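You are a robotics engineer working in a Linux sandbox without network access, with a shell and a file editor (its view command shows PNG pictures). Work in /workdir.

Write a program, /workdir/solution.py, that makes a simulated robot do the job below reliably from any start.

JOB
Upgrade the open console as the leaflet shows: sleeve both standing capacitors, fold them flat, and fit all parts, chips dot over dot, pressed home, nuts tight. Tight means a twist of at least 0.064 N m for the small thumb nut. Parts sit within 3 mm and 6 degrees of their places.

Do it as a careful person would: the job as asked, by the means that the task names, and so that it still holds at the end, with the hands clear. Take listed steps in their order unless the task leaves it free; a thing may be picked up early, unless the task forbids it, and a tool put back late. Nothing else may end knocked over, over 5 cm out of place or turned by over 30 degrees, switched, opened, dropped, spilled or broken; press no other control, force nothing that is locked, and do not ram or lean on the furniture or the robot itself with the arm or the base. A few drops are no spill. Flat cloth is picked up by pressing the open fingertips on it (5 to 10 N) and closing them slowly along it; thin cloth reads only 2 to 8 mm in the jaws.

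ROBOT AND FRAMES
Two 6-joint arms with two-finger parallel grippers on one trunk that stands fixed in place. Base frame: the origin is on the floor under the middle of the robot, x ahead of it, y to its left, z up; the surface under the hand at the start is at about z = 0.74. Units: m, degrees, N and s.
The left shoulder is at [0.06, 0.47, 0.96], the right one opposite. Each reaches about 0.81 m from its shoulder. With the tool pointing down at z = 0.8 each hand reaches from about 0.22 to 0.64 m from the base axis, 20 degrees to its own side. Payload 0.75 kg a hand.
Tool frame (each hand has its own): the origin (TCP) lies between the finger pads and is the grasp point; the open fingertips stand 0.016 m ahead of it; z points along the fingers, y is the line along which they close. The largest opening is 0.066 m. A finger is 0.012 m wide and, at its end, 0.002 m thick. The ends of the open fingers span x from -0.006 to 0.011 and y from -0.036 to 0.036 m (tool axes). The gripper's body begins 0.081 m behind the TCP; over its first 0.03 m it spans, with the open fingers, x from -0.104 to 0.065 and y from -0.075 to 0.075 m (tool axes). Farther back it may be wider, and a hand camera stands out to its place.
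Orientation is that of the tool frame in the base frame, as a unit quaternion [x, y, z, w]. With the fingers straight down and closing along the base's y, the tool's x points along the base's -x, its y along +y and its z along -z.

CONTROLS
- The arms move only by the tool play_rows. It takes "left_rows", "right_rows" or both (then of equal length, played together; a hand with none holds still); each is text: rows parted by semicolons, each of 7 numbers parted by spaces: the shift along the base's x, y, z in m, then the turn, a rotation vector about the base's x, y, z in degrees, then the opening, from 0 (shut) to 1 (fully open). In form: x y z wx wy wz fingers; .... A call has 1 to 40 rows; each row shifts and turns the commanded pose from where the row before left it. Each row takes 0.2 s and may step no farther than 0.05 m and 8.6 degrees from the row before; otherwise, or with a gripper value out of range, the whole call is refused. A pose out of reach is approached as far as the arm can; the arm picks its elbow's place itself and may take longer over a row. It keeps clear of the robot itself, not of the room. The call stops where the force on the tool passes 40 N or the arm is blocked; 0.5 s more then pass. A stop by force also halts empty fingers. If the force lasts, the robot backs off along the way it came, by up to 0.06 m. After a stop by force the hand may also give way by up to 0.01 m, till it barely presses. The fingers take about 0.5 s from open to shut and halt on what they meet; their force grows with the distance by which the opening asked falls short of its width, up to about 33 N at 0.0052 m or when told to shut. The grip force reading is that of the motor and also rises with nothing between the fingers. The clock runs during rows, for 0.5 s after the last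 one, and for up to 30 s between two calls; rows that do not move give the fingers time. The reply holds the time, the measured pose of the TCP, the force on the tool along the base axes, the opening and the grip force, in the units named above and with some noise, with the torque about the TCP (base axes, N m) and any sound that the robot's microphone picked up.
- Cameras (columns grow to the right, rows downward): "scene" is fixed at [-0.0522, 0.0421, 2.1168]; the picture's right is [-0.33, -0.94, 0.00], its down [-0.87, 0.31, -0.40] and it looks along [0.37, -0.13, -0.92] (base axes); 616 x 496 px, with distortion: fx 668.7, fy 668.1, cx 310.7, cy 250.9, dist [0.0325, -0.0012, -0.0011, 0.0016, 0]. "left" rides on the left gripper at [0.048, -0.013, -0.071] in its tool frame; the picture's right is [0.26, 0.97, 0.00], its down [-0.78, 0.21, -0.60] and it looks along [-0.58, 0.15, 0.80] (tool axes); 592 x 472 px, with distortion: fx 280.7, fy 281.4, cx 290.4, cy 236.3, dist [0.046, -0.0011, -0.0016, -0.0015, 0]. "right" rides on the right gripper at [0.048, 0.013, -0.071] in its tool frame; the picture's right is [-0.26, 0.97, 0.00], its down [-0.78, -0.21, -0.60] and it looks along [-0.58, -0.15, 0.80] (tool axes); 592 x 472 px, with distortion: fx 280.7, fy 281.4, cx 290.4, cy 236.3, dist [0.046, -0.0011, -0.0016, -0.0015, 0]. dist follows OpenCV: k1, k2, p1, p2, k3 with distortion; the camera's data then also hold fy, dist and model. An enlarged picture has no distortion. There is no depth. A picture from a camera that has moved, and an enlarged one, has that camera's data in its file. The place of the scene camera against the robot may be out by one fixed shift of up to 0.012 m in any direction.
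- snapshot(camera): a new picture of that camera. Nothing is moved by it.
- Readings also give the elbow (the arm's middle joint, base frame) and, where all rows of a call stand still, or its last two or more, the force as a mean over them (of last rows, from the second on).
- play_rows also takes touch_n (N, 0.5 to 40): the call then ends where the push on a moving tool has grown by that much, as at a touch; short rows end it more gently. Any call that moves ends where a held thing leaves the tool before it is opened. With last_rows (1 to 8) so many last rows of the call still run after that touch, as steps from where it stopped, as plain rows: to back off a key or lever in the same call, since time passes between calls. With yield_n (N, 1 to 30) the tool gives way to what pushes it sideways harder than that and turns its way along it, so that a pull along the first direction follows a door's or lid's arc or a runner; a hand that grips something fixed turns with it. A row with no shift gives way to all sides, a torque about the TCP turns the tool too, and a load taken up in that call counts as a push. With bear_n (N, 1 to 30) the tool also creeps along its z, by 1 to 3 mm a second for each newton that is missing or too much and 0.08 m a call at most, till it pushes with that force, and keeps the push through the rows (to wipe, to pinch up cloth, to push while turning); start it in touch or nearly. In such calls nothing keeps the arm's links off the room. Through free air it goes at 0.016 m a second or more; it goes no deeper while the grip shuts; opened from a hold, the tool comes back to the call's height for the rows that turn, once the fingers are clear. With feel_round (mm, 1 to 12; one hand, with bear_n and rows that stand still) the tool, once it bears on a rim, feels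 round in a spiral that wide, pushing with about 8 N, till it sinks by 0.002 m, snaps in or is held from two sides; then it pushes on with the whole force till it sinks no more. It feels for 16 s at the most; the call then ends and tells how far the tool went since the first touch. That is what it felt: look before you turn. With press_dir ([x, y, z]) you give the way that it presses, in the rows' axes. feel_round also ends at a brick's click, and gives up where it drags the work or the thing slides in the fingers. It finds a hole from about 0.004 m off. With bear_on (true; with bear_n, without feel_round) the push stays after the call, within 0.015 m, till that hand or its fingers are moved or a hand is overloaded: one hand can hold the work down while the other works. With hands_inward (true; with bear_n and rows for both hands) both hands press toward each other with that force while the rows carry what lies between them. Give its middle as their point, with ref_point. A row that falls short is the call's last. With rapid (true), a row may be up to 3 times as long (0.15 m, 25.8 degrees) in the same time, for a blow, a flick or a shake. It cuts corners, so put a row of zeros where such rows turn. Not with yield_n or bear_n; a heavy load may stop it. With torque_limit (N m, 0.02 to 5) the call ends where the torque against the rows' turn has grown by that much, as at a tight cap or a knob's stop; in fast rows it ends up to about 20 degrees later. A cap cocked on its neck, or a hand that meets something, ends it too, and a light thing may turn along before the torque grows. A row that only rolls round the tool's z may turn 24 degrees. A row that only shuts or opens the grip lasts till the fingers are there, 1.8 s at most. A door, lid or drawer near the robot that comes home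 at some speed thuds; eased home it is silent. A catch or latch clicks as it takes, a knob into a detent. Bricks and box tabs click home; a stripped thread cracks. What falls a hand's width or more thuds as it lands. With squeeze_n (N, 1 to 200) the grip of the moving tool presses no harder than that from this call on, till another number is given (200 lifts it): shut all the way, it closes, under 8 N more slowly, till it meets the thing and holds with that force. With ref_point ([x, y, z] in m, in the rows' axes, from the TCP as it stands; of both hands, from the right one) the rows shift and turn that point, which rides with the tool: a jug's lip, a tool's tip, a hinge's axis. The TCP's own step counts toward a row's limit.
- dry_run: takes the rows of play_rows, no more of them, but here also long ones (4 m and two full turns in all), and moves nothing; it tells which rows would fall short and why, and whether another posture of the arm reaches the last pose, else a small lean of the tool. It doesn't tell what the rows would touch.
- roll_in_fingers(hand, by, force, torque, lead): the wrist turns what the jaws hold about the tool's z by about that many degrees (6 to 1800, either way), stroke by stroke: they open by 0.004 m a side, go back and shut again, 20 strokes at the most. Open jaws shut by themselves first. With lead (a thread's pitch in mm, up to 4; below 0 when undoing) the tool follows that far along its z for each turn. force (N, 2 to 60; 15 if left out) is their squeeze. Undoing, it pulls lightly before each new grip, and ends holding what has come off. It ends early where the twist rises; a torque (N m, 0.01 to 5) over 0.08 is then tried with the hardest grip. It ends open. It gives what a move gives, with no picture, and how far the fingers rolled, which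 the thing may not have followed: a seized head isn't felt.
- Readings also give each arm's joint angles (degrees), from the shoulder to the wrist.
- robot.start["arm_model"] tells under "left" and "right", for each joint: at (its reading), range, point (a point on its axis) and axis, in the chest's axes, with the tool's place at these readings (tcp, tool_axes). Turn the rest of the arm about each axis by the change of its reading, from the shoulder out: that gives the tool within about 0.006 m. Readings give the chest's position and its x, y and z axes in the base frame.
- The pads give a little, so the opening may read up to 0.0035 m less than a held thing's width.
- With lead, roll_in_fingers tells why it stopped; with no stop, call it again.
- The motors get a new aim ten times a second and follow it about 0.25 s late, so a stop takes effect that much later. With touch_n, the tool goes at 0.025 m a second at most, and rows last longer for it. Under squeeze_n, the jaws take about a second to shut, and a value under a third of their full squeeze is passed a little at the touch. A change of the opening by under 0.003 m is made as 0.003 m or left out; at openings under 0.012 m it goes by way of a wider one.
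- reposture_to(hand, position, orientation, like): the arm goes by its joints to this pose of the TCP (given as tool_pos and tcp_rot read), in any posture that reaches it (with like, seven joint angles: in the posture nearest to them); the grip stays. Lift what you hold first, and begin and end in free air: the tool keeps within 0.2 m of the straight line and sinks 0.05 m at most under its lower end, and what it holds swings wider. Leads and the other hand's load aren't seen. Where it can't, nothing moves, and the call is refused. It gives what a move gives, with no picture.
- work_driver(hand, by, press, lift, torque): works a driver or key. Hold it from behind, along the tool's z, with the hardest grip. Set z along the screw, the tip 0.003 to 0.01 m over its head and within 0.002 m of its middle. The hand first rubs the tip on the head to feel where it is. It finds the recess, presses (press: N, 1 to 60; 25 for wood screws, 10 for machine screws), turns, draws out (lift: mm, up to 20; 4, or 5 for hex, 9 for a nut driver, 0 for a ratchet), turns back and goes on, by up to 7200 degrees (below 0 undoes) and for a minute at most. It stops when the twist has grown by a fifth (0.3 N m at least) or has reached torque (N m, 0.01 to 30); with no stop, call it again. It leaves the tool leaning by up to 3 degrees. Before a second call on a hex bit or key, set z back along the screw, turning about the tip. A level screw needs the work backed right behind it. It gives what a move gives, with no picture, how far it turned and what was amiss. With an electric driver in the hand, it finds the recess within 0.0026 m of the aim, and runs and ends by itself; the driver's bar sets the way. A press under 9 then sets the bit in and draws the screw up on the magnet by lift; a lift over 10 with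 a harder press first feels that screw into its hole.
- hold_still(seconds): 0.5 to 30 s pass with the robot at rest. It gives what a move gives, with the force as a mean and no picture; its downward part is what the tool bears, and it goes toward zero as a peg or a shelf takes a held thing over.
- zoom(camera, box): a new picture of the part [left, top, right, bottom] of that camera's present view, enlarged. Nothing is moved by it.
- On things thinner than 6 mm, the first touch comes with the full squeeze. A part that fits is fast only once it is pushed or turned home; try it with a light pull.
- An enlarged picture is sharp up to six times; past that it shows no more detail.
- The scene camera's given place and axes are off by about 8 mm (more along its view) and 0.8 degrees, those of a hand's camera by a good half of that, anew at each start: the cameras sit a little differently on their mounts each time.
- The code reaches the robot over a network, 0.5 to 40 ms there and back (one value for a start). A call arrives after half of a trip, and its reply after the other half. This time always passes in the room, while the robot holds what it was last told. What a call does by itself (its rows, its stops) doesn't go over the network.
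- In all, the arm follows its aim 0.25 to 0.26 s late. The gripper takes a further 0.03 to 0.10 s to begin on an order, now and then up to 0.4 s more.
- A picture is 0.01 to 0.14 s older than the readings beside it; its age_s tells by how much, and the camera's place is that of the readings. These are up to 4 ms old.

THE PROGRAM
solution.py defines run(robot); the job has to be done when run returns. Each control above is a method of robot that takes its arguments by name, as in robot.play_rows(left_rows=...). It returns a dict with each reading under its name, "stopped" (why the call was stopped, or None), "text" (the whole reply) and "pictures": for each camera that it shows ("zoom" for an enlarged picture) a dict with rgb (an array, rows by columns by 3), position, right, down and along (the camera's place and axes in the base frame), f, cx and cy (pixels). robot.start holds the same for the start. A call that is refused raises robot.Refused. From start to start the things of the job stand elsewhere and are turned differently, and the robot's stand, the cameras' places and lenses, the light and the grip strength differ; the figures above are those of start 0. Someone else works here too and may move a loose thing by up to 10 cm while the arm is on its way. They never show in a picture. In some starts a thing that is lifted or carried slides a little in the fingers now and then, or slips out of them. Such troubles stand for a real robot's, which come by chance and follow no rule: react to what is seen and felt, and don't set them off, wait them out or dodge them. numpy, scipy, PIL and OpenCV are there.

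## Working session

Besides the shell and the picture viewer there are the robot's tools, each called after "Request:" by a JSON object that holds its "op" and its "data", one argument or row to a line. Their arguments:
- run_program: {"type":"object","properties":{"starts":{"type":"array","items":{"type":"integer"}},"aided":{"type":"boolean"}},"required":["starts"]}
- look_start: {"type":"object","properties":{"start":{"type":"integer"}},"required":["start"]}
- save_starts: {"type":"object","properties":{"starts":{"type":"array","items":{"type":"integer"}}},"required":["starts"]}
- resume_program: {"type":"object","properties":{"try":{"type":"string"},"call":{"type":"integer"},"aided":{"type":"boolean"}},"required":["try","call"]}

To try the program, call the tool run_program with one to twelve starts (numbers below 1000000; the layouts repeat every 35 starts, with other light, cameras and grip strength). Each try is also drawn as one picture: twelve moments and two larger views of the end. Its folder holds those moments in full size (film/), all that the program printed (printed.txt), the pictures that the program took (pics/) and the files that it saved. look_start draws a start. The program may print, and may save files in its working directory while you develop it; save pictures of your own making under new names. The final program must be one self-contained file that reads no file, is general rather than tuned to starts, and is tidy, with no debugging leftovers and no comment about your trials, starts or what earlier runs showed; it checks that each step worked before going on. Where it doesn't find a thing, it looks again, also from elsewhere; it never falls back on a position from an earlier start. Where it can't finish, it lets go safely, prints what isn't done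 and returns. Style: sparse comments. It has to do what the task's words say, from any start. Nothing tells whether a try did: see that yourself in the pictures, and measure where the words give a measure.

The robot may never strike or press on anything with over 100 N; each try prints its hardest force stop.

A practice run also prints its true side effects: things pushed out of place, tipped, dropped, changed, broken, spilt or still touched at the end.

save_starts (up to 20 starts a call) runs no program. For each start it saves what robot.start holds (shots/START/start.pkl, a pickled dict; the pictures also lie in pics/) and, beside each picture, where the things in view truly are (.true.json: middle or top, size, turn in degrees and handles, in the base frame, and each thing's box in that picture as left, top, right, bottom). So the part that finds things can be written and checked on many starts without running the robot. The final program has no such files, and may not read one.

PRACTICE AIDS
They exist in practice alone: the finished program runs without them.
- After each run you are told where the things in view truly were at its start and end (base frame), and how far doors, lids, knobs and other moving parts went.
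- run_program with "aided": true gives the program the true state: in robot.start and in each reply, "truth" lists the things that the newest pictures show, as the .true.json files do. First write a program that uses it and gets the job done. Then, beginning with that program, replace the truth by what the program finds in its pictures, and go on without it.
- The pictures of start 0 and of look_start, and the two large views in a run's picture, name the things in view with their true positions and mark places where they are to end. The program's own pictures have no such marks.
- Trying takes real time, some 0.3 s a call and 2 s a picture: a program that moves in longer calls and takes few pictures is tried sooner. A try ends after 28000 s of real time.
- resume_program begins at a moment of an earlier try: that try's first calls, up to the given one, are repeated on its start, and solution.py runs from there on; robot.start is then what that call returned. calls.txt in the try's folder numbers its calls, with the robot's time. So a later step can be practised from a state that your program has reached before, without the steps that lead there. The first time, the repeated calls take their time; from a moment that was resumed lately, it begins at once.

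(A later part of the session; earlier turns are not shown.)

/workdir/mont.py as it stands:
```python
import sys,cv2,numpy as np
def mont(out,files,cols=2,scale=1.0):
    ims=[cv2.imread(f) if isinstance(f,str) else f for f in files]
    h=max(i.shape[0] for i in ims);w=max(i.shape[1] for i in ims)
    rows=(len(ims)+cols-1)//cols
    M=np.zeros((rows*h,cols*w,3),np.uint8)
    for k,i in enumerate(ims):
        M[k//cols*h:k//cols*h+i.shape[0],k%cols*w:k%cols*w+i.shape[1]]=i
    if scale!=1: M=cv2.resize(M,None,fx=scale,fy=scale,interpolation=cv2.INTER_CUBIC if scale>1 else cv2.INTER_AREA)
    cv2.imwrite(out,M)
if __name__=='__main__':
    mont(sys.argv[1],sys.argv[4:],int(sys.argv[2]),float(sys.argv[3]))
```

```bash
cd /workdir; ls runs/015_start15/dbg | awk -F_ '$1>=646 && $1<=680'; d=runs/015_start15/dbg; e=runs/013_start15/dbg; python3 mont.py /tmp/m.png 3 0.9 $(ls $d/* | awk -F/ '{split($NF,a,"_"); if (a[1]>=647 && a[1]<=672) print}' | head -6) $e/1393_held.jpg $e/1402_look.jpg $e/1405_confirm.jpg; sed -n 558,572p runs/013_start15/log.txt | cut -c1-250; sed -n '655,672p' runs/015_start15/calls.txt | cut -c1-200; cat src/i_hands.py
```

```text
0646_seat.jpg
0649_confirm.jpg
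0652_refit.jpg
0660_held.jpg
0669_look.jpg
0672_look.jpg
0675_look.jpg
0678_look.jpg
[1281 2241s] search spacer 0
[1378 2449s] plan upgrade card right stage 1.53 0.26 1.2 0.07 tip [ 0.  0. 14.] z [ 0.  0. -1.] y [0. 1. 0.]
[1382 2460s] confirm upgrade card 0.85 [-0.99 -0.51  1.69 -3.39  0.27 -1.49] own 5868.52 1.37 [('upgrade card', 5117), ('upgrade card', 724), ('upgrade card', 807)] False
[1385 2464s] refit upgrade card 0.84 [ 0.45 -0.12  0.16 -0.16  0.    0.02]
[1386 2466s] descend 7.09 [-1.02 -0.07  0.73]
[1387 2466s] descend 3 [0.44 1.13 0.74]
[1388 2468s] descend 0 [0.49 1.09 0.46]
[1388 2468s] at grasp 8.02 [0.49 1.09 0.46]
[1389 2470s] gripped 19.2 20.0 13.6
[1393 2475s] held 0.87 532.38 [-0.36  0.03  0.15  0.03 -0.26  0.09] 19.2
[1394 2476s] descend 10 [ 0.48 -0.06 -0.11]
[1395 2477s] descend 3 [-0.3  -0.29 -0.45]
[1396 2478s] descend -1.5 [ 0.68 -0.22  2.77]
[1402 2487s] plan spacer right final 1.55 0.46 0.61 0.48 tip [1.6  0.   8.47] z [-0.5   0.   -0.87] y [0. 1. 0.]
[1405 2496s] confirm spacer 0.88 [ 0.66 -0.44  0.84  0.21  0.08 -0.01] own 379.69 2.83 [] False
655 1045.2 s play_rows
656 1051.5 s play_rows
657 1052.9 s play_rows
658 1055.9 s play_rows
659 1057.0 s hold_still
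660 1057.0 s zoom
661 1058.3 s play_rows
662 1059.3 s play_rows
663 1060.2 s play_rows
664 1061.8 s play_rows
665 1063.1 s play_rows
666 1064.2 s play_rows
667 1067.4 s play_rows
668 1068.4 s hold_still
669 1068.4 s zoom
670 1073.8 s play_rows
671 1074.8 s hold_still
672 1074.9 s zoom
from h_plan import *


# ---------------------------------------------------------------- picking and placing

def about_tips(M):
    return shift(TIP_MIDDLE) @ M @ shift(-TIP_MIDDLE)


SLIDES = [about_tips(pose(rot(EY, turn * DEG), (x, 0, z))) for turn in (-20, -10, 0, 10, 20) for x in (-3, 0, 3) for z in (-3, 0, 3, 6)]


def leans(part):
    ups = np.array([(rest @ like)[2, :3] for rest in part.kind.rests for like in part.kind.likes])
    return part.kind in (CARD, JACK) or angle(ups, part.pose[2, :3]).min() > 4 * DEG


def turn_between(kind, A, B):
    return min(apart(A @ like, B)[1] for like in kind.likes)


def same(a, b):
    return a.kind is b.kind and norm(a.middle - b.middle) < 2 and turn_between(a.kind, a.pose, b.pose) < 12 * DEG


def descend(arm, M, rises, tolerance=0.7):
    """Comes down to M by way of the given heights, trimming the aim at each; returns the last miss."""
    for rise in rises:
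        goal = shift(0, 0, rise) @ M
        for _ in range(3):
            arm.line(goal, learn=0.0)
            miss = arm.tips - apply(goal, TIP_MIDDLE)
            spy.log('descend', rise, miss)  #dev
            if norm(miss[:2]) < tolerance + 0.12 * max(rise, 0) or rise < 2 or miss[2] > 6:
                break
        if rise > 2:
            if miss[2] > 6:
                raise Trouble('something is in the way')
            arm.correct(0.55, rest=0)
    return miss


def feel_in(arm, tool_at, start, rest, guided=0.0, sways=2):
    """Lowers the tool till it bears, and feels round if that is above rest and guided; tool_at is its pose for a height."""
    def height():
        return arm.tips[2] - apply(tool_at(0), TIP_MIDDLE)[2]

    descend(arm, tool_at(start - 2.5), (2.5,), 0.2)
    aim, pushed, tries = start, 0.0, 0
    while height() > rest - 4 and aim > rest - 12:
        before = height()
        if pushed < (7 if rest + 4 < before < guided else 3.8):
            step = 2 if before > start - 8 or before < rest + 4 or pushed else 4
            aim -= step
            arm.line(tool_at(aim), learn=None if pushed or before < rest + 3 else 0.0)
            fall = before - height()
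            pushed = 0.0 if fall > 0.6 * step and (not pushed or fall > 2) else max(pushed + step - fall, 0)
            spy.log('feel', aim, arm.tips - apply(tool_at(0), TIP_MIDDLE), pushed, arm.force[2])  #dev
        elif before < max(rest + 1.4, guided) or tries == sways:
            break
        else:
            tries += 1
            arm.correct(1.0, height=0)
            arm.sway(1 + 1.3 * tries)
            pushed = max(pushed - before + height(), 0)
            spy.log('sway', tries, aim, arm.tips - apply(tool_at(0), TIP_MIDDLE))  #dev
    return height()


def see_held(arm):
    """Measures how the load sits in the fingers, also where it has slid."""
    kind = arm.load.kind
    view = arm.look_at(apply(arm.tool @ arm.held, kind.middle), 2 * kind.radius + 16)
    shape, matcher = kind.shape, Matcher(view, 0.35 * view.f / 90)

    def fitted(held, anchor, loose):
        prior = carried(stiffness((loose, 0.3, 0.8 * loose), (1, 4 * loose, 1.5)), shift(-TIP_MIDDLE) @ anchor)
        M = matcher.match(shape, arm.tool @ held, 2, False)[1]
        return fit_edges(shape, view, M, 0.8 * view.f / 90, prior, arm.tool @ anchor)

    if arm.lost_load:
        raise Trouble(f'the {kind.name} has slipped out')
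    fit = fitted(arm.held, arm.taken, 1)
    if fit.score < 0.8:
        slid = max((S @ arm.held for S in SLIDES), key=lambda held: matcher.match(shape, arm.tool @ held, 2, False)[0])
        other = fitted(slid, slid, 2)
        ranges = [norm(apply(f.pose, kind.middle) - view.camera[:3, 3]) for f in (fit, other)]
        if other.score > max(fit.score + 0.06 + 0.025 * np.ptp(ranges), 0.4):
            spy.log('slid', fit.score, other.score, untwist(shift(-TIP_MIDDLE) @ inv(arm.tool) @ other.pose @ inv(arm.taken) @ shift(TIP_MIDDLE)) / [1, 1, 1, DEG, DEG, DEG])  #dev
            fit, arm.taken = other, inv(arm.tool) @ other.pose
    spy.log('held', fit.score, fit.seen, untwist(shift(-TIP_MIDDLE) @ inv(arm.tool) @ fit.pose @ inv(arm.taken) @ shift(TIP_MIDDLE)) / [1, 1, 1, DEG, DEG, DEG], arm.gap); spy.show(view, 'held', (shape, fit.pose))  #dev
    if fit.score > 0.35:
        arm.held = inv(arm.tool) @ fit.pose
    return fit


class Hands(Eyes):
    """Takes loose parts up and puts them down.

    barred are the holds that were tried, bumps the spots that were not free, doubted a part to look at again.
    """

    def __init__(self, robot):
        super().__init__(robot)
        self.barred, self.bumps, self.doubted = [], [], None

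    def confirm(self, arm, part):
        """Makes sure from close by that a part lies as it is thought to."""
        kind, point, tilt = part.kind, self.ground(part.middle), 4 if leans(part) else 1.2
        view = arm.look_at(part.middle, 2 * kind.radius + 44)
        sight, prior = Sight(self, view, point), about_middle(kind, part.pose, (6, 6, 1.2), (tilt, tilt, 4))
        fits = [track(kind.shape, view, part.pose, reach, prior, (-6, 0, 6), grain=0.4) for reach in (2.5, 9)]
        fit, own = max(((fit, sight.judge(kind, fit)) for fit in fits), key=lambda pair: pair[1].worth)
        wrong, about = mark_shows(view, kind, fit.pose) is False, fit.pose @ pose(rot(EZ, np.pi))
        if kind in CHIPS and wrong and own.likeness > 0.2 and mark_shows(view, kind, about):
            part.pose, part.dotted, self.doubted = about, True, None
            self.barred.pop()
            raise Trouble(f'the {kind.name} lies the other way round')
        rivals = [p for p in sight.parts(self.kinds(), point, 12, self.terrain(bare=True)) if overlap(p, own) > 0.3 and not same(p, own)]
        beaten = wrong or any(p.worth > 1.15 * own.worth + 20 for p in rivals)
        spy.log('confirm', kind.name, fit.score, untwist(inv(part.pose) @ fit.pose) / [1, 1, 1, DEG, DEG, DEG], 'own', own.worth, own.likeness, [(p.kind.name, round(p.worth)) for p in rivals], beaten); spy.show(view, 'confirm', (kind.shape, fit.pose))  #dev
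        if (own.likeness < 0.1 and fit.score < 0.62) or (beaten and part.studied < 2):
            raise Trouble(f'the {kind.name} does not lie as it seemed to')
        part.pose, part.dotted = fit.pose, part.dotted or own.dotted

    def pick(self, part, move):
        arm, kind = move.arm, part.kind
        self.clear_for(arm)
        self.doubted, part.pose = part, part.pose @ move.like
        self.barred.append((arm.side, part.pose @ move.hold))
        arm.opening = min(move.width + 26, JAWS)
        travel(arm, arm.solve(shift(0, 0, 30) @ part.pose @ move.hold), self.terrain())
        self.confirm(arm, part)
        rise = np.clip(part.top + 7 - apply(part.pose @ move.hold, TIP_MIDDLE)[2], 9, 24)
        arm.line(shift(0, 0, rise) @ part.pose @ move.hold)
        view = arm.look_at(part.middle, 2 * kind.radius + 10)
        fit = track(kind.shape, view, part.pose, 3, about_middle(kind, part.pose, (2, 2, 0.8), (1, 1, 2)), grain=0.4)
        spy.log('refit', kind.name, fit.score, untwist(inv(part.pose) @ fit.pose) / [1, 1, 1, DEG, DEG, DEG]); spy.show(view, 'refit', (kind.shape, fit.pose))  #dev
        if fit.score < 0.2 and part.studied < 2:
            raise Trouble(f'the {kind.name} has gone')
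        part.pose, arm.opening = fit.pose, move.openings[0]
        grasp = part.pose @ move.hold
        room = self.terrain([part]).tip_room(grasp[None], arm.opening)[0]
        depth = -max(room, 0) - 1.5 if room < 1.3 else 0
        miss = descend(arm, grasp, (rise - 3, 3, depth), 0.25 * (arm.opening - move.width))
        if miss[2] > 1.2 - depth:
            arm.line(shift(0, 0, depth - min(miss[2], 3)) @ grasp, learn=None)
        spy.log('at grasp', room, arm.tips - apply(grasp, TIP_MIDDLE))  #dev
        arm.grip(0, kind.squeeze, 5)
        held = inv(arm.tool) @ part.pose
        middle, across = apply(held, kind.middle), held[:3, move.axis] * np.sign(held[1, move.axis])
        arm.held = arm.taken = shift(middle * [1, 0, 1]) @ pose(swing(across, EY)) @ shift(-middle) @ held
        spy.log('gripped', arm.gap, move.width, arm.reply[arm.side + '_gripper_force'])  #dev
        if abs(arm.gap - move.width + 0.4) > 2.6:
            if arm.gap < 1.5 and sum(apart(tool, grasp)[0] < 30 for _, tool in self.barred) > 1:
                self.phantoms.append(part)
            arm.grip(move.openings[0])
            raise Trouble(f'the {kind.name} was not caught')
        arm.load, arm.slipped, self.doubted = part, False, None
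        self.forget(part)
        arm.rise(28)

    def hover(self, arm, M):
        """Carries the load to a pose in the air and sees how it sits in the fingers."""
        kind = arm.load.kind
        travel(arm, arm.solve(M @ inv(arm.held)), self.terrain(), apply(arm.held, lattice(kind.outer.min(0), kind.outer.max(0), 12)))
        return see_held(arm)

    def let_go(self, arm, opening):
        part, arm.load = arm.load, None
        if part not in self.fitted:
            part.pose, self.doubted = arm.tool @ arm.held, part
        arm.grip(opening, rest=4)
        arm.rise(np.clip(part.top + 15 - arm.tips[2], 18, 36))
        arm.grip(opening + 22)
        return part

    def set_down(self, arm, target, opening):
        self.hover(arm, shift(0, 0, 24) @ target)
        self.bumps.append(apply(target, arm.load.kind.middle))
        descend(arm, target @ inv(arm.held), (10, 3, -1.5), 2)
        self.bumps.pop()
        part = self.let_go(arm, opening)
        sure = part.kind not in CHIPS or part.dotted
        laid = Part(part.kind, shift((part.middle - apply(target, part.kind.middle)) * [1, 1, 0]) @ target, part.worth, part.worth / (0.6 if sure else 0.3))
        laid.dotted, self.doubted = part.dotted, None
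        self.clues = [c for c in self.clues if overlap(c, laid) < 0.2] + [laid]
        self.sort_clues()

    def move_aside(self, part):
        move = plan(self, part, None, self.barred)
        self.pick(part, move)
        self.set_down(move.arm, move.target, move.openings[1])

    def hand_at(self, point, across, tilts=range(-32, 33, 8), gap=0.0):
        """The arm and the pose that best bring the fingertips to a point, closing along a level line."""
        R = np.array([rot(np.cross(across, EZ), tilt * DEG) @ rot(across, lean * DEG) @ np.c_[np.cross(EZ, y), y, -EZ]
                      for y in (across, -across) for tilt in tilts for lean in range(-40, 41, 8)])
        tools, land = poses(R, point - R @ TIP_MIDDLE), self.terrain()
        costs = np.array([hand_cost(arm, tools, land, gap, lean_cost=1.5) + 0.1 * effort(np.nan_to_num(arm.solve(tools)), arm.goal)
                          for arm in self.arms])
        if not np.isfinite(costs.min()):
            raise Trouble('out of reach')
        side, k = np.unravel_index(np.argmin(costs), costs.shape)
        self.clear_for(self.arms[side])
        return self.arms[side], tools[k]

    def straddle(self, spot, opening):
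        """Lowers open fingers to either side of a spot on the console, across its length; returns the arm and its pose."""
        arm, M = self.hand_at(apply(self.console, spot), self.console[:3, 1], (0,), opening)
        arm.opening = opening
        travel(arm, arm.solve(shift(0, 0, 30) @ M), self.terrain())
        self.aim_at(arm, spot, 130)
        M = shift(apply(self.console, spot) - apply(M, TIP_MIDDLE)) @ M
        descend(arm, M, (12, 4, -1))
        return arm, M

    def recover(self):
        """Brings the hands up and empty after a mishap, and looks at what it may have changed."""
        jolted = any(arm.adrift for arm in self.arms)
        for arm in self.arms:
            if arm.lost_load:
                self.doubted, arm.load = Part(arm.load.kind, arm.tool @ arm.held), None
                self.sort_clues()
            if self.terrain().tip_room(arm.tool[None], arm.gap, True)[0] < 24 + 20 * bool(arm.load):
                arm.grip(0 if arm.load else arm.gap + 4)
                arm.rise(36)
        if jolted:
            self.check_console()
        for arm in self.arms:
            if arm.load:
                self.clear_for(arm)
                self.set_down(arm, place_for_load(self, arm), arm.gap + 8)
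        part, self.doubted = self.doubted, None
        if part:
            self.recheck(part)
```

View /tmp/m.png

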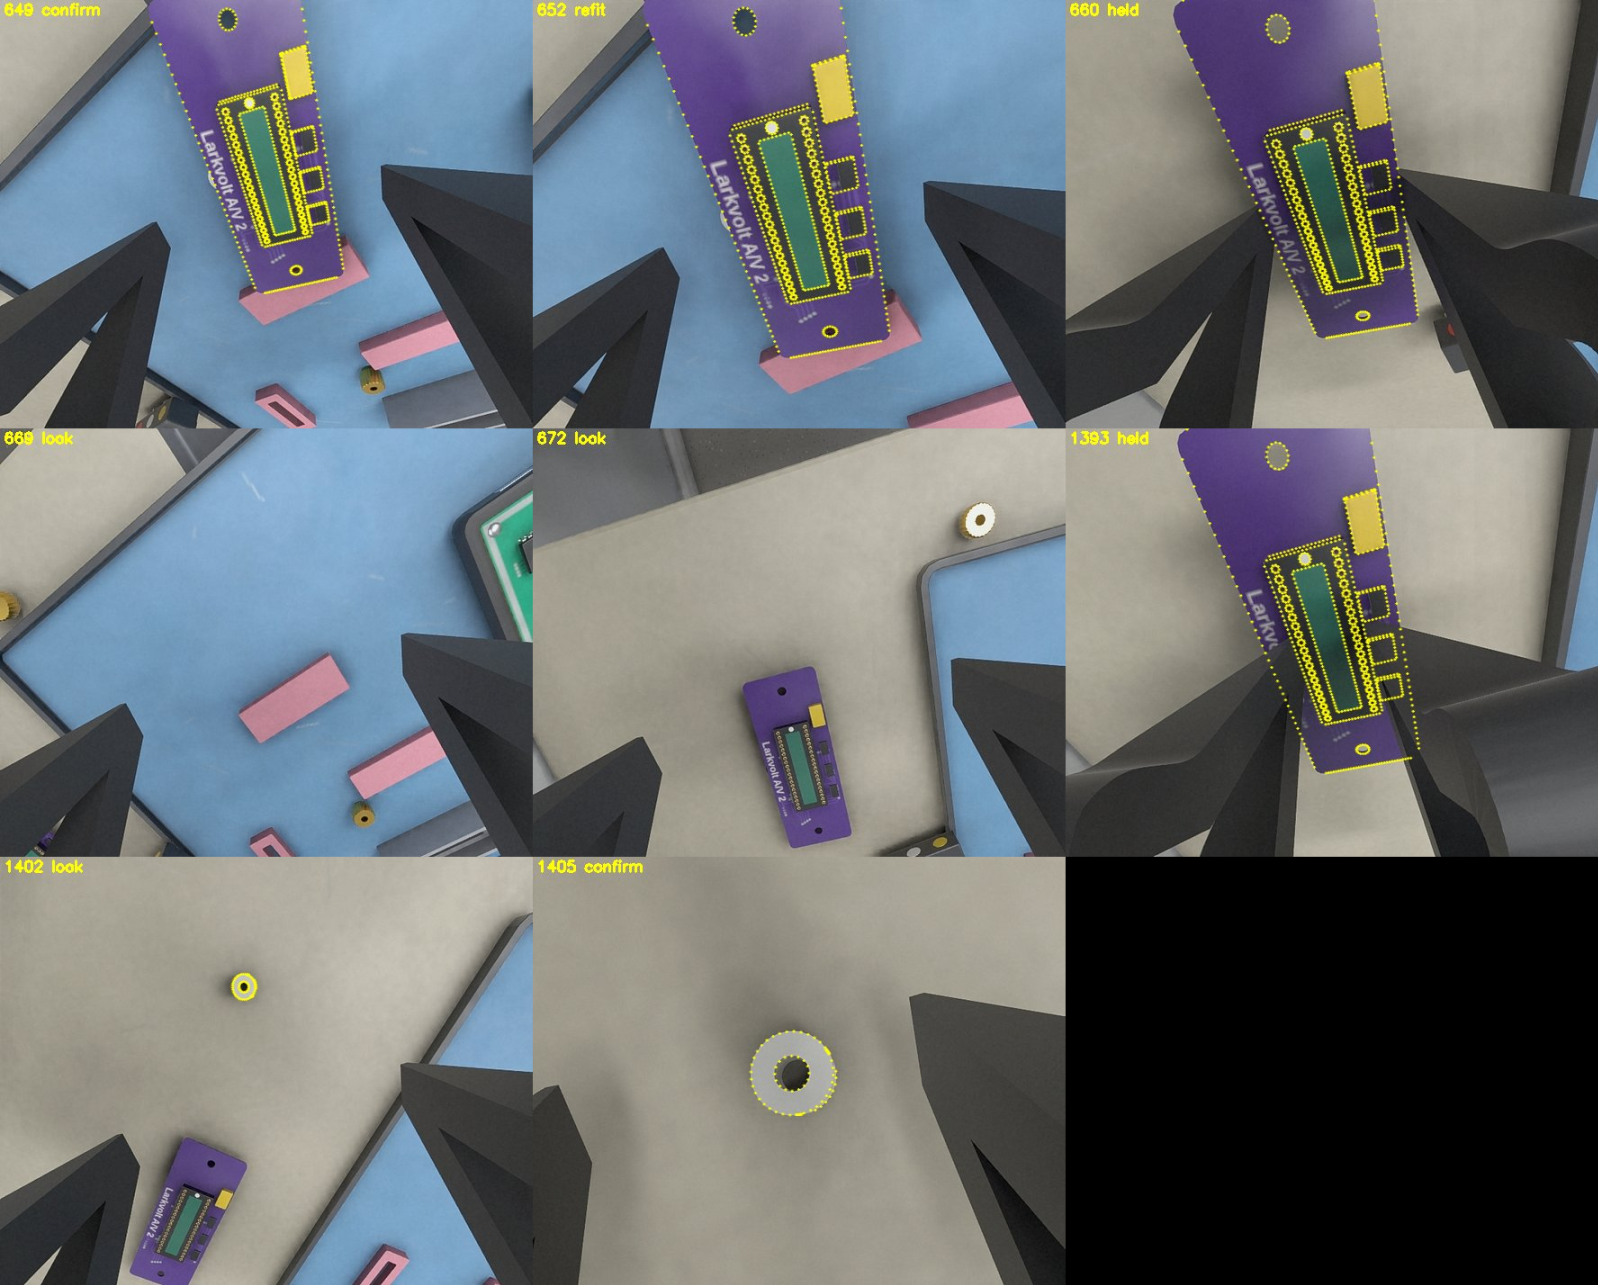

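```bash
cd /workdir; cat src/h_plan.py; sed -n 358,372p runs/013_start15/log.txt | cut -c1-200; grep -n "CARD" src/c_models.py
```

```text
from g_sight import *


# ---------------------------------------------------------------- choosing how to hold a part

TIP_CORNERS = np.array([[x, y, TIP] for x in (-2, 8.8) for y in (0, 2)])
HAND_OUTLINE = np.concatenate([corners((-38, -75, -111), (38, 75, -79)), corners((-106, -24, -140), (-45, 24, -93)),
                               corners((38, -28, -95), (62, 28, -66)), corners((-42, -42, -240), (42, 42, -130))])
MARGINS = ((5.0, 0.0), (3.0, 0.25), (1.6, 0.7))


class NoHold(Trouble):
    """The fingers have no room at a part."""


def hand_cost(arm, tools, terrain, gap, rise=30.0, lean_cost=0.7):
    """How awkward each tool pose is, coming down from above; infinite where it can't be done."""
    cost = np.full(len(tools), np.inf)
    lean = np.arccos(np.clip(-tools[:, 2, 2], -1, 1))
    k = np.flatnonzero(lean < 72 * DEG)
    q, raised = arm.solve(tools[k]), arm.solve(shift(0, 0, rise) @ tools[k])
    fine = arm.reaches(q, 0.5 * DEG) & arm.reaches(raised, 0.5 * DEG)
    k, q = k[fine], q[fine]
    fine = terrain.over(tools[k], HAND_OUTLINE, True) > 4
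    k, q = k[fine], q[fine] / DEG
    room = terrain.body_room(tools[k], gap)
    strain = (np.maximum(56 - q[:, 2], 0) / 24) ** 2 + (np.maximum(np.abs(q[:, 3]) - 50, 0) / 60) ** 2
    strain += 3 * np.maximum(0.17 - unit(tools[k, :3, :3] @ (arm.mount[:3, 3] - TIP_MIDDLE))[:, 2], 0)
    strain += (np.maximum(32 - q[:, 4], 0) / 18) ** 2 + (np.maximum(np.abs(q[:, 5]) - 120, 0) / 80) ** 2
    cost[k] = np.where(room > 4, strain + lean_cost * (lean[k] / (45 * DEG)) ** 2 + 3 / np.maximum(room, 1), np.inf)
    return cost


class Chances:
    """The cost of each hold on a part at one pose, and which of its like poses and which opening that takes."""

    def __init__(self, arm, kind, M, terrain, seat=False, floor=None, lean_cost=0.7):
        G, poor, grips = kind.holds()
        widths = np.array([g.width for g in grips])
        likes = M @ kind.likes[::1 if floor is None or not kind.round else 2]
        self.pose, self.likes = M, likes
        self.cost = np.full(poor.shape, np.inf)
        self.like, self.margin = np.zeros(poor.shape, int), np.zeros(poor.shape)
        for width in np.unique(widths):
            ways = np.flatnonzero((widths == width) & [g.fits or not seat for g in grips])
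            tools = (likes[:, None] @ G[ways, 4]).reshape(-1, 4, 4)
            coarse = hand_cost(arm, tools, terrain, min(width + 10, JAWS), lean_cost=lean_cost)
            coarse = (coarse + 3 * np.abs(tools[:, 2, 1]) * kind.round).reshape(len(likes), -1)
            for rank in np.argsort(coarse, 0)[:1 if floor is not None else 10]:
                use = np.isfinite(coarse[rank, np.arange(len(ways))])
                if use.any():
                    self._weigh(ways[use], rank[use], coarse[rank[use], np.flatnonzero(use)], G, width, terrain, floor)

    def _weigh(self, ways, like, coarse, G, width, terrain, floor):
        tools = (self.likes[like][:, None] @ G[ways]).reshape(-1, 4, 4)
        if floor is not None:
            tips = np.concatenate(both_fingers(TIP_CORNERS, width + 10))
            rooms = [np.min(tools[:, 2, :3] @ tips.T, 1) + tools[:, 2, 3] - floor]
        else:
            swept = [terrain.tip_room(tools, min(width + 2 * m, JAWS)) for m in (0, 1.6, 3.2, 5, 6.6)]
            rooms = [np.min(swept[:n], 0) for n in (5, 4, 3)]
        for room, (margin, extra) in zip(rooms, MARGINS):
            cost = np.where(room > -0.2, extra + 0.3 / (np.maximum(room, 0) + 0.7), np.inf).reshape(len(ways), -1)
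            cost = cost + coarse[:, None]
            better = cost < self.cost[ways]
            for mine, new in ((self.cost, cost), (self.like, like[:, None]), (self.margin, margin)):
                mine[ways] = np.where(better, new, mine[ways])


class Move:
    """One hold on a part, from where it lies to its seat or to a free spot."""

    def __init__(self, arm, part, start, end, index, final):
        G, _, grips = part.kind.holds()
        self.arm, self.final = arm, final
        self.axis, self.width = grips[index[0]].axis, grips[index[0]].width
        self.like = inv(start.pose) @ start.likes[start.like[index]]
        self.hold = inv(part.pose @ self.like) @ start.pose @ self.like @ G[index]
        self.target = end.likes[end.like[index]]
        self.openings = [min(self.width + 2 * c.margin[index], JAWS) for c in (start, end)]


def free_spots(bench, terrain, radius):
    """Level places with nothing near, and their heights."""
    grid = np.stack(np.meshgrid(np.arange(200, 640, 2.0), np.arange(-520, 440, 2.0), indexing='ij'), -1)
    height = terrain.height(grid)
    usable = grid[..., 0] > bench.mat[0, 3] - 186
    for bump in bench.bumps:
        usable &= norm(grid - bump[:2]) > 35
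    room = np.max([2 * cv2.distanceTransform(((height == z) & usable).astype(np.uint8), cv2.DIST_L2, 5)
                   for z in (FLOOR, TABLE)], 0)
    spots = []
    for wish in ((330, 0), (340, 130), (340, -140), (400, 230), (400, -260)):
        cost = norm(grid - wish) + 25 * (height == TABLE) + 4 * np.maximum(radius + 22 - room, 0)
        i, j = np.unravel_index(np.argmin(np.where(room > radius + 7, cost, np.inf)), cost.shape)
        if room[i, j] > radius + 7 and all(norm(grid[i, j] - s[:2]) > 30 for s in spots):
            spots.append(np.r_[grid[i, j], height[i, j]])
    return spots


def resting_places(bench, kind, terrain, headings=12):
    return [(pose(rot(EZ, turn * 2 * np.pi / headings), spot) @ rest, spot[2]) for spot in free_spots(bench, terrain, kind.radius)
            for rest in kind.rests for turn in range(1 if kind.round and abs(rest[2, 2]) > 0.9 else headings)]


def place_for_load(bench, arm):
    """A pose on a free spot at which the part can be let go as it is held."""
    kind, terrain = arm.load.kind, bench.terrain()
    targets = [M @ like for M, _ in resting_places(bench, kind, terrain, 24) for like in kind.likes]
    odd, R = len(targets), (arm.tool @ arm.held)[:3, :3]
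    targets += [pose(R, spot - R @ kind.middle * [1, 1, 0] - EZ * np.min(kind.outer @ R[2]))
                for spot in free_spots(bench, terrain, kind.radius)]
    targets = np.reshape(targets, (-1, 4, 4))
    tools = targets @ inv(arm.held)
    cost = hand_cost(arm, tools, terrain, arm.gap + 8) + norm(tools[:, :3, 3] - arm.tips) / 500 - 0.3 * targets[:, 2, 2]
    cost[odd:] += 4
    near = np.argsort(cost)[:300]
    cost = cost[near] + np.maximum(-terrain.tip_room(tools[near], arm.gap + 8), 0)
    if not np.isfinite(cost.min(initial=np.inf)):
        raise Trouble(f'no place for the {kind.name}')
    return targets[near[np.argmin(cost)]]


def plan(bench, part, seat, barred=(), tip=0):
    """The first move of the cheapest way to the seat; with no seat, to a free spot, and chips face up.

    Where the hand has no room square to the part, the closing fingers may tip it towards the robot by tip degrees.
    """
    kind, terrain = part.kind, bench.terrain([part])
    lean_cost = 2.0 if kind is NUT else 0.7
    G, poor, _ = kind.holds()
    tipped = shift(part.middle) @ pose(rot(EY, -tip * DEG)) @ shift(-part.middle) @ part.pose
    starts = [Chances(arm, kind, tipped, terrain) for arm in bench.arms]
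    if tip < 20 and not any(np.isfinite(start.cost + poor).any() for start in starts):
        return plan(bench, part, seat, barred, tip + 10)
    for start, arm in zip(starts, bench.arms):
        for side, tool in barred:
            near = np.einsum('ij,...ij', tool[:3, :3], start.likes[start.like][..., :3, :3] @ G[..., :3, :3]) > 2.9
            start.cost = start.cost + 1.5 * near * (side == arm.side)
    ends = [] if seat is None else [Chances(arm, kind, seat, terrain, True, lean_cost=lean_cost) for arm in bench.arms]
    choices = [(starts[a].cost + poor + end.cost, a, end, True) for a, end in enumerate(ends)]
    if min([c[0].min() for c in choices], default=np.inf) > 4.0:
        places = resting_places(bench, kind, bench.terrain() if seat is None and kind not in CHIPS else terrain)
        stages = [[Chances(arm, kind, M, terrain, floor=floor) for arm in bench.arms] for M, floor in places]
        costs = np.array([[c.cost for c in stage] for stage in stages]).reshape(-1, 2, *poor.shape)
        direct = np.array([end.cost for end in ends]) if ends else np.inf
        left = np.array([0 if seat is None and (kind not in (*CHIPS, CARD) or M[2, 2] > 0.9) else np.inf for M, _ in places])
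        for _ in range(3):
            onward = np.minimum(direct, np.min(costs + left[:, None, None, None], 0, initial=np.inf))
            left = np.minimum(left, 1.2 + np.min(costs + poor + onward, (1, 2, 3)))
        choices += [(starts[a].cost + poor + stage[a].cost + rest, a, stage[a], False)
                    for stage, rest in zip(stages, left) for a in (0, 1)]
    cost, a, end, final = min(choices, key=lambda c: c[0].min(), default=(np.array(np.inf), 0, None, False))
    if not np.isfinite(cost.min()):
        raise NoHold(f'no way to hold the {kind.name}')
    index = np.unravel_index(np.argmin(cost), cost.shape)
    spy.log('plan', kind.name, bench.arms[a].side, 'final' if final else 'stage', f'tipped {tip}' * (tip > 0), cost.min(), starts[a].cost[index], poor[index], end.cost[index], 'tip', apply(G[index], TIP_MIDDLE), 'z', G[index][:3, 2], 'y', G[index][:3, 1])  #dev
    return Move(bench.arms[a], part, starts[a], end, index, final)
[621 1049s] search spacer 0
[718 1255s] plan upgrade card right stage 0.29 0.11 0.07 0.1 tip [0.  0.  6.5] z [ 0.  0. -1.] y [0. 1. 0.]
[722 1266s] confirm upgrade card 0.85 [-0.18 -0.37  0.35 -0.56  0.38 -0.02] own 6083.08 1.34 [('upgrade card', 5294), ('upgrade card', 851), ('upgrade card', 763)] False
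[725 1271s] refit upgrade card 0.84 [0.24 0.09 0.38 0.07 0.01 0.04]
[726 1272s] descend 14.5 [ 0.76  0.8  -0.67]
[727 1273s] descend 3 [1.55 1.34 0.24]
[728 1274s] descend 0 [ 0.57  0.04 -0.62]
[728 1274s] at grasp 6.04 [ 0.57  0.04 -0.62]
[729 1280s] gripped 40.2 40.0 13.7
[733 1287s] held 0.82 649.33 [-0.6  -0.01  0.51  1.9   0.25 -1.61] 39.6
[734 1288s] descend 10 [ 1.76 -0.16  0.47]
[735 1289s] descend 3 [0.8  0.2  0.24]
[736 1290s] descend -1.5 [2.13 0.23 2.67]
[742 1298s] search spacer 1
[786 1391s] search spacer 2
221:CARD, JACK, SINK, LID, GUIDE = card(), jack(), heat_sink(), lid(), guide()
226:KINDS = (SLEEVE, BOOT, MEMORY, SPACER, CARD, NUT, GRAPHICS, LID, SINK, JACK, GUIDE)
230:         + [(SPACER, (*at, 20.6)) for at in STUDS] + [(CARD, (25, -4, 21.3))] + [(NUT, (*at, 33.4)) for at in STUDS]
```

```bash
cd /workdir; cat src/c_models.py
```

```text
from c_hand import *


# ---------------------------------------------------------------- the console
# Console frame: origin under its middle, x along it towards the A/V socket, y towards the cartridge slot.

PCB, SOCKET_TOP, PITCH = 20.0, 24.4, 2.54
CAPACITORS, CAP_PIVOT, CAP_TOP = ((-84, 2), (-52, 2)), 28.0, 52.0
STUDS, STUD_TOP = ((-20, -4), (70, -4)), 38.8
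CAPACITOR = rod(0, 0, 6, (39.5 - CAP_PIVOT, CAP_TOP - CAP_PIVOT), weight=0.5)
LEAD = rod(0, 0, 2, (0, 60 - CAP_PIVOT))


def pivot(k, degrees):
    """The pose on the console of a capacitor's pivot, with z along the capacitor."""
    return pose(rot(EX, degrees * DEG), (*CAPACITORS[k], CAP_PIVOT))


def socket(x, y, pins, length, foot, top):
    rings = [rod(x + (i - (pins - 1) / 2) * PITCH, y + s * 7.62, 1.9, top, 1, 'gold', weight=0.6)
             for i in range(pins) for s in (-1, 1)]
    return [box(span(x, length), span(y, 20), (foot, top - 0.1), -1, 'black', corner=0.5),
            box(span(x, length - 8), span(y, 8), (top, top), 1, 'green'),
            rod(x - length / 2 + 2, y, 2.7, top, 1, 'white')] + rings


def outline(xs, ys, width=0.9):
    return ([box(span(x, width), ys, (PCB, PCB), 1, weight=0.5) for x in xs]
            + [box(xs, span(y, width), (PCB, PCB), 1, weight=0.5) for y in ys])


def console_pieces():
    pieces = [box(261, 171.5, (2, 17.5), -1, corner=8, weight=0.3),
              box(249, 158.5, (PCB, PCB), 1, corner=4, weight=0.4)]
    for x, y, pins, length in ((-84, -56, 12, 33), (-30, -56, 12, 33), (28, -56, 14, 38), (25, -4, 20, 53)):
        pieces += socket(x, y, pins, length, PCB, SOCKET_TOP)
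    pieces += [box(span(88, 52.7), span(-57.3, 14), (22.6, 24.3), -1, weight=0.5),
               box(span(104, 14), span(40, 48), (PCB, 27.1), 1, corner=0.5),
               box(span(104, 5.4), span(40, 36.4), (27.1, 27.1), -1),
               box(span(24, 55.6), span(56, 8.7), (PCB, 34.8), -1, corner=0.5),
               box(span(-102, 26.6), span(42, 50.6), (PCB, 41.7), 0, corner=1, weight=0.6),
               box(span(-102, 25.4), span(42, 49.5), (41.8, 41.8), -1, corner=1, weight=0.6),
               box(span(-52, 14.2), span(58, 8.2), (22.6, 22.6), 1),
               box(span(-52, 9.9), span(58, 4.2), (22.8, 32.7), -1),
               box(span(-52, 10), span(59.6, 1), (32.7, 38.5), 0, weight=0.3),
               rod(76, 64, 9.7, (PCB, 33.2), -1), rod(-110, -8, 6.5, (PCB, 41.2)),
               box(span(-111, 11), span(-28.7, 3.8), (PCB, 32.5), corner=2, weight=0.3)]
    pieces += [rod(x, y, 3.5, (PCB, STUD_TOP), weight=0.4) for x, y in STUDS]
    pieces += [rod(x, y, 4.5, (22.3, 26.7), -1) for x, y in ((-76.1, 68.2), (-28.1, 70.2), (69.9, 36.2))]
    pieces += [box(span(24 + (i - 7.5) * 3, 1.55), span(56 + s * 1.8, 2), (34.9, 34.9), 1, weight=0.6)
               for i in range(16) for s in (-1, 1)]
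    pieces += [box(span(x, 6), span(-72.1, 2.3), (21.8, 21.8), 1, corner=0.8) for x in (-106, -57, -2, 54)]
    pieces += [box(span(x, w), span(y, h), (21.9, 21.9), 1, weight=0.6) for x, y, w, h in (
        (-52.3, 25.9, 37, 5.8), (28.3, 29.9, 42.8, 5.8), (104.1, -11.3, 5.9, 23.6),
        (-84, -17.3, 5.8, 23.6), (-52, -17.3, 5.8, 23.6))]
    pieces += outline((-29.8, 80), (-25.25, 17)) + outline((-90.4, -77.6), (-35.3, 5))
    pieces += outline((-58.2, -45.6), (-35.3, 5))
    pieces += [box(span(x, w), 150, (PCB, PCB), 1, weight=0.5) for x, w in ((-122.6, 2.9), (123, 3.6))]
    pieces += [box(238, span(y, 2.9), (PCB, PCB), 1, weight=0.5) for y in (-77.6, 77.6)]
    return pieces


# ---------------------------------------------------------------- the tray
# Tray frame: origin on its floor, in the middle.

TABLE, FLOOR = 740.0, 745.0
PADS = ((-25, 280, 20, 36), (-25, 200, 20, 36), (-95, 300, 20, 40), (35, -205, 20, 56), (-35, -235, 20, 60),
        (60, -305, 52, 18), (65, 295, 49, 25))
PEGS = ((-95, 230), (-95, 185))


TRAY_FLOOR, TRAY_LABEL = box(296, 716, (0, 0), 0, 'blue'), box(span(-137, 14), 67, (0, 0))
TABLE_TOP, MAT = box((-198, 250), 1040, (-5, -5), 0, 'beige'), box((-180.5, 216), 437, (-5, -5), -1, 'slate')
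MAT_LINES = ([box(span(-174.3, 1), 420, (-5, -5)), box((200, 220), 440, (-5, -5))]
             + [box((-170, 208), span(y, 1), (-5, -5)) for y in (-212.3, 212.3)])

# The leaflet's frame lies at the middle of its foot; its three lowest drawings span these stretches of y.
LEAFLET_LEAN, LEAFLET_WIDTH, LEAFLET_DRAWINGS = 30 * DEG, 420, ((106, 196), (-31, 79), (-178, -75))


def tray_pieces():
    return ([box(span(s * 147.5, 4.6), 716, (-5, 6), -1, 'rim') for s in (-1, 1)]
            + [box(296, span(s * 357.5, 4.6), (-5, 6), -1, 'rim') for s in (-1, 1)]
            + [box(span(x, a), span(y, b), (0, 8), 1, 'pink', weight=2) for x, y, a, b in PADS]
            + [rod(x, y, 5.4, (0, 9), -1, 'rim') for x, y in PEGS])


# ---------------------------------------------------------------- the parts
# Each part's frame lies at the middle of its foot, with the console's axes once it is fitted.

PAD_POINTS = np.array([[x, 0, z] for x in np.arange(-0.8, 8, 1.4) for z in np.arange(15.5, 9, -1.0)])
TIP_MIDDLE = np.array([3.4, 0, TIP])
DEPTHS = np.array([-2.4, -1.6, -0.8, 0, 0.8, 1.6, 2.4, 3.2, 4.2, 5.5, 7.5, 10])


class Grip:
    """Two opposite sides by which a part can be held: the axis across them and the box that they bound."""

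    def __init__(self, axis, sides, cost=0.0, fits=True, slide=(0,), tip=TIP_MIDDLE):
        self.axis, self.lo, self.hi, self.cost, self.fits = axis, sides.lo, sides.hi, cost, fits
        self.slide, self.tip, self.width = slide, np.array(tip), (sides.hi - sides.lo)[axis]

    def holds(self):
        """For each way of coming in, tool poses in the part's frame and how poorly each holds."""
        across, middle, size = np.eye(3)[self.axis], (self.lo + self.hi) / 2, self.hi - self.lo
        others = [i for i in range(3) if i != self.axis]
        longer = np.eye(3)[max(others, key=lambda i: size[i])]
        for flip in (1, -1):
            for a in np.arange(48) * 7.5 * DEG:
                ahead = rot(across, a) @ np.eye(3)[others[1]]
                R = np.c_[np.cross(flip * across, ahead), flip * across, ahead]
                to_edge = np.min(size / 2 / (np.abs(ahead) + 1e-9))
                tips = np.array([middle + s * longer + (d - to_edge) * ahead for s in self.slide for d in DEPTHS])
                pads = (PAD_POINTS - self.tip) @ R.T + tips[:, None] - middle
                area = 1.4 * np.clip(np.min((size / 2 - np.abs(pads))[..., others], -1) + 0.5, 0, 1).sum(1)
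                poor = np.where(area > 4, 5 / (area + 1e-3), np.inf) + 0.02 * np.abs(np.repeat(self.slide, len(DEPTHS)))
                yield [pose(R, t - R @ self.tip) for t in tips], poor - 0.005 * np.tile(DEPTHS, len(self.slide))


class Kind:
    """What a part looks like, how it can be held, how it rests, and how else it may be propped up."""

    def __init__(self, name, pieces, hull, grips, rests, turns=1, two_ended=False, squeeze=15, props=()):
        self.name, self.shape, self.hull, self.grips, self.squeeze = name, Shape(pieces, 1.0), hull, grips, squeeze
        self.round, self.sketch = turns > 2, Shape([p for p in pieces if p.paint or p.weight > 0.55 or p.weight == 0.25], 1.0 if turns > 2 else 1.5)
        self.outer = np.concatenate([p.points for p in hull])
        self.middle = (self.outer.min(0) + self.outer.max(0)) / 2
        self.radius = norm(self.outer - self.middle).max()
        self.skin = np.concatenate([p.skin() for p in hull])
        self.lies = [pose(R, -R @ self.middle * [1, 1, 0] - EZ * np.min(self.outer @ R[2])) for R in (*rests, *props)]
        self.rests = self.lies[:len(rests)]
        ends = [np.eye(4)] + [pose(rot(EY, np.pi), 2 * self.middle * EZ)] * two_ended
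        self.likes = np.array([E @ pose(rot(EZ, 2 * np.pi * k / turns)) for E in ends for k in range(turns)])
        self._holds = None

    def holds(self):
        """Tool poses by way and place, their costs, and each way's grip."""
        if self._holds is None:
            count = len(DEPTHS) * max(len(g.slide) for g in self.grips)
            G, cost, grips = zip(*[(np.resize(G, (count, 4, 4)), np.resize(poor, count) + g.cost, g)
                                   for g in self.grips for G, poor in g.holds()])
            self._holds = np.array(G), np.array(cost), grips
        return self._holds


UPRIGHT, UPSIDE_DOWN = np.eye(3), rot(EX, np.pi)
ON_SIDES, ON_ENDS = ([rot(axis, s * np.pi / 2) for s in (1, -1)] for axis in (EX, EY))


def chip(name, pins, paint):
    length = pins * PITCH + 1.6
    places = [((i - (pins - 1) / 2) * PITCH, s) for i in range(pins) for s in (-1, 1)]
    pieces = [box(length, 14, (4.6, 8), 0 if paint == 'orange' else -1, 'black'),
              box(length - 1, 13, (8.01, 8.01), 0, paint, weight=0),
              box(span(2, 21), 9, (8.02, 8.02), 0, 'print' if paint == 'black' else paint, weight=0),
              rod(3.5 - length / 2, 0, 4.5, 8.1, 1, 'dot', weight=1.5)]
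    pieces += [box(length - 2, span(s * 7.4, 0.8), (6.3, 6.3), 0, 'print', weight=0) for s in (-1, 1)]
    pieces += [box(length - 1, (s * 7.8, s * 7.8), (4.5, 6.5), 0, 'print', axis=1, facing=s, weight=0) for s in (-1, 1)]
    pieces += [box(span(x, 1.45), span(s * 7.4, 0.7), (4.5, 6.3), weight=0.25) for x, s in places]
    pieces += [box(span(x, 0.5), span(s * 7.62, 0.25), (0, 4.5), weight=0.08) for x, s in places]
    grips = [Grip(1, box(length, 15.6, (2.5, 8)), slide=(0, -length / 4, length / 4)),
             Grip(0, box(length, 14, (4.6, 8)), 0.1), Grip(2, box(length, 14, (0, 8)), 2, False)]
    return Kind(name, pieces, [box(length, 15.6, (0, 8))], grips, [UPRIGHT, *ON_SIDES, UPSIDE_DOWN])


def card():
    board = box(108, 40, (10.4, 12), 0, 'purple', corner=3)
    pieces = [board, rod(-45, 0, 4.65, 12.05), rod(45, 0, 4.65, 12.05),
              box(span(-28, 11.7), span(15.45, 6.9), (12, 15.3), 1, 'yellow')]
    pieces += [box(span(x, 7.85), span(13.85, 7.2), (12, 13.3), -1, weight=0.5) for x in (-8.05, 5.95, 19.85)]
    pieces += socket(0, 0, 20, 53, 12, 16.4) + [box(52, 18, (4.4, 10.4), -1, weight=0.2)]
    hull = [board, box(53, 20, (0, 16.4)), box(span(-28, 11.7), span(15.45, 6.9), (12, 15.3))]
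    grips = [Grip(1, box(100, 40, (7, 12)), slide=(0, -14, 14)), Grip(1, box(53, 20, (12, 16.4)), 1.0)]
    return Kind('upgrade card', pieces, hull, grips, [UPRIGHT, UPSIDE_DOWN])


def jack():
    body, tongue = box(15.8, 54, (5, 27), -1, 'black', corner=0.5), box(4.5, 36, (0, 5), -1, 'black', weight=0.5)
    pieces, barrels = [body, tongue], []
    for y, paint in ((-17.15, 'yellow'), (0, 'white'), (17.15, 'red')):
        barrels.append(rod(y, 17, 8.15, (9.8, 17.8), 0, 'any', axis=0, weight=0.6))
        pieces += [rod(0, y, 8.9, 27.1, 1, paint), rod(y, 17, 12, (8, 9.8), 1, paint, axis=0, weight=0.6)]
    return Kind('jack block', pieces + barrels, [body, tongue] + barrels, [Grip(1, body)],
                [rot(EY, 39 * DEG), rot(EY, -np.pi / 2), UPSIDE_DOWN], props=[UPRIGHT, rot(EY, 105 * DEG)])


def heat_sink():
    pieces = [box(25.2, 9, (0, 25), -1, 'black'), box(10.65, 5, (25.1, 25.1), -1, weight=0.6)]
    pieces += [box(span((i - 2.5) * 5, 1.05), span(y, 3.5), (0, 25), -1, 'black', weight=0.5 if i % 5 == 0 else 0.15)
               for i in range(6) for y in (-6.25, 6.25)]
    body = box(26, 16, (0, 25))
    return Kind('heat sink', pieces, [body], [Grip(0, body), Grip(1, body, 0.2), Grip(2, body, 1, False)],
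                [UPRIGHT, ON_SIDES[0], ON_ENDS[0], UPSIDE_DOWN], 2)


def lid():
    body = box(29.3, 53, (0.2, 10), 0, 'grey')
    pieces = [body] + [rod(0, y, 4.2, 10.05, -1, 'hole') for y in (-14, 14)]
    return Kind('modulator lid', pieces, [box(30.5, 54.5, (0, 10))], [Grip(0, body, slide=(0, -10, 10)), Grip(1, body, 0.2)],
                [UPRIGHT, ON_SIDES[0], ON_ENDS[0], UPSIDE_DOWN], 2)


def guide():
    body = box(72, 22, (0, 26), 0, 'grey', corner=2)
    pieces = [body, box(66.9, 16.9, (26.05, 26.05), -1, 'any', corner=1), box(57.5, 10.5, (-0.05, -0.05), -1, 'any', facing=-1)]
    return Kind('cartridge guide', pieces, [body], [Grip(1, body, slide=(0, -16, 16)), Grip(2, body, 1, False)],
                [UPRIGHT, ON_SIDES[0], UPSIDE_DOWN], 2)


def tube(name, diameter, bore, length, tone, paint, collar=0.0, slide=(0,), tip=TIP_MIDDLE, **more):
    body = rod(0, 0, diameter, (collar, length), tone, paint)
    solids = [body] + [rod(0, 0, 9.4, (0, collar), tone, paint)] * (collar > 0)
    holes = [rod(0, 0, bore, length + 0.05, -1, 'hole'), rod(0, 0, bore, -0.05, -1, 'hole', facing=-1)]
    grips = [Grip(1, box(4, diameter, (collar, length)), slide=slide, tip=tip),
             Grip(2, box(0.8 * diameter, 0.8 * diameter, (0, length)), 1, False, (0, -2.5, 2.5, -5, 5))]
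    rests = [UPRIGHT] * (length < 2 * diameter) + [ON_ENDS[0]] + [UPSIDE_DOWN] * (collar > 0)
    return Kind(name, solids + holes, solids, grips, rests, 24, collar == 0, **more)


MEMORY, BOOT, GRAPHICS = chip('memory chip', 12, 'black'), chip('boot chip', 14, 'orange'), chip('graphics chip', 20, 'black')
CARD, JACK, SINK, LID, GUIDE = card(), jack(), heat_sink(), lid(), guide()
SLEEVE = tube('sleeve', 8.5, 6.9, 26, 0, 'black', slide=(0, -6, 6), squeeze=5)
SPACER = tube('spacer', 11, 4.6, 11.4, 0, 'white')
NUT = tube('thumb nut', 13, 4.3, 13, 0, 'gold', 3.8, tip=(0, 0, TIP), props=[rot(EY, 62 * DEG)])
CHIPS = (BOOT, MEMORY, GRAPHICS)
KINDS = (SLEEVE, BOOT, MEMORY, SPACER, CARD, NUT, GRAPHICS, LID, SINK, JACK, GUIDE)

STEPS = ([(SLEEVE, (*at, CAP_PIVOT + 2)) for at in CAPACITORS]
         + [(BOOT, (28, -56, 21)), (MEMORY, (-30, -56, 21)), (MEMORY, (-84, -56, 21))]
         + [(SPACER, (*at, 20.6)) for at in STUDS] + [(CARD, (25, -4, 21.3))] + [(NUT, (*at, 33.4)) for at in STUDS]
         + [(GRAPHICS, (25, -4, 34.3)), (LID, (-102, 42, 33.5)), (SINK, (-52, 58, 22.6)),
            (JACK, (104, 40, 20.9)), (GUIDE, (24, 56, PCB))])
```

```bash
cd /workdir; python3 dev/sm.py runs/015_start{10,16,18,1,3,20,21,23,24} 2>&1 | cut -c1-260 | head -150
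```

```text
== runs/015_start10
Traceback (most recent call last):
  File "/workdir/dev/sm.py", line 4, in <module>
    for l in open(f'/workdir/runs/{run}/log.txt'):
             ~~~~^^^^^^^^^^^^^^^^^^^^^^^^^^^^^^^^
FileNotFoundError: [Errno 2] No such file or directory: '/workdir/runs/runs/015_start10/log.txt'
```

Request:
{"op": "save_starts", "data": {
  "starts": [350,351,352,353,354,355,356,357,358,359,360,361,362,363,364,365,366,367,368,369]
}}

```text
shots/350: start.pkl, pics/000_scene.true.json, pics/000_right.true.json, pics/000_left.true.json
shots/351: start.pkl, pics/000_scene.true.json, pics/000_right.true.json, pics/000_left.true.json
shots/352: start.pkl, pics/000_scene.true.json, pics/000_right.true.json, pics/000_left.true.json
shots/353: start.pkl, pics/000_scene.true.json, pics/000_right.true.json, pics/000_left.true.json
shots/354: start.pkl, pics/000_scene.true.json, pics/000_right.true.json, pics/000_left.true.json
shots/355: start.pkl, pics/000_scene.true.json, pics/000_right.true.json, pics/000_left.true.json
shots/356: start.pkl, pics/000_scene.true.json, pics/000_right.true.json, pics/000_left.true.json
shots/357: start.pkl, pics/000_scene.true.json, pics/000_right.true.json, pics/000_left.true.json
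shots/358: start.pkl, pics/000_scene.true.json, pics/000_right.true.json, pics/000_left.true.json
shots/359: start.pkl, pics/000_scene.true.json, pics/000_right.true.json, pics/000_left.true.json
shots/360: start.pkl, pics/000_scene.true.json, pics/000_right.true.json, pics/000_left.true.json
shots/361: start.pkl, pics/000_scene.true.json, pics/000_right.true.json, pics/000_left.true.json
shots/362: start.pkl, pics/000_scene.true.json, pics/000_right.true.json, pics/000_left.true.json
shots/363: start.pkl, pics/000_scene.true.json, pics/000_right.true.json, pics/000_left.true.json
shots/364: start.pkl, pics/000_scene.true.json, pics/000_right.true.json, pics/000_left.true.json
shots/365: start.pkl, pics/000_scene.true.json, pics/000_right.true.json, pics/000_left.true.json
shots/366: start.pkl, pics/000_scene.true.json, pics/000_right.true.json, pics/000_left.true.json
shots/367: start.pkl, pics/000_scene.true.json, pics/000_right.true.json, pics/000_left.true.json
shots/368: start.pkl, pics/000_scene.true.json, pics/000_right.true.json, pics/000_left.true.json
shots/369: start.pkl, pics/000_scene.true.json, pics/000_right.true.json, pics/000_left.true.json
```

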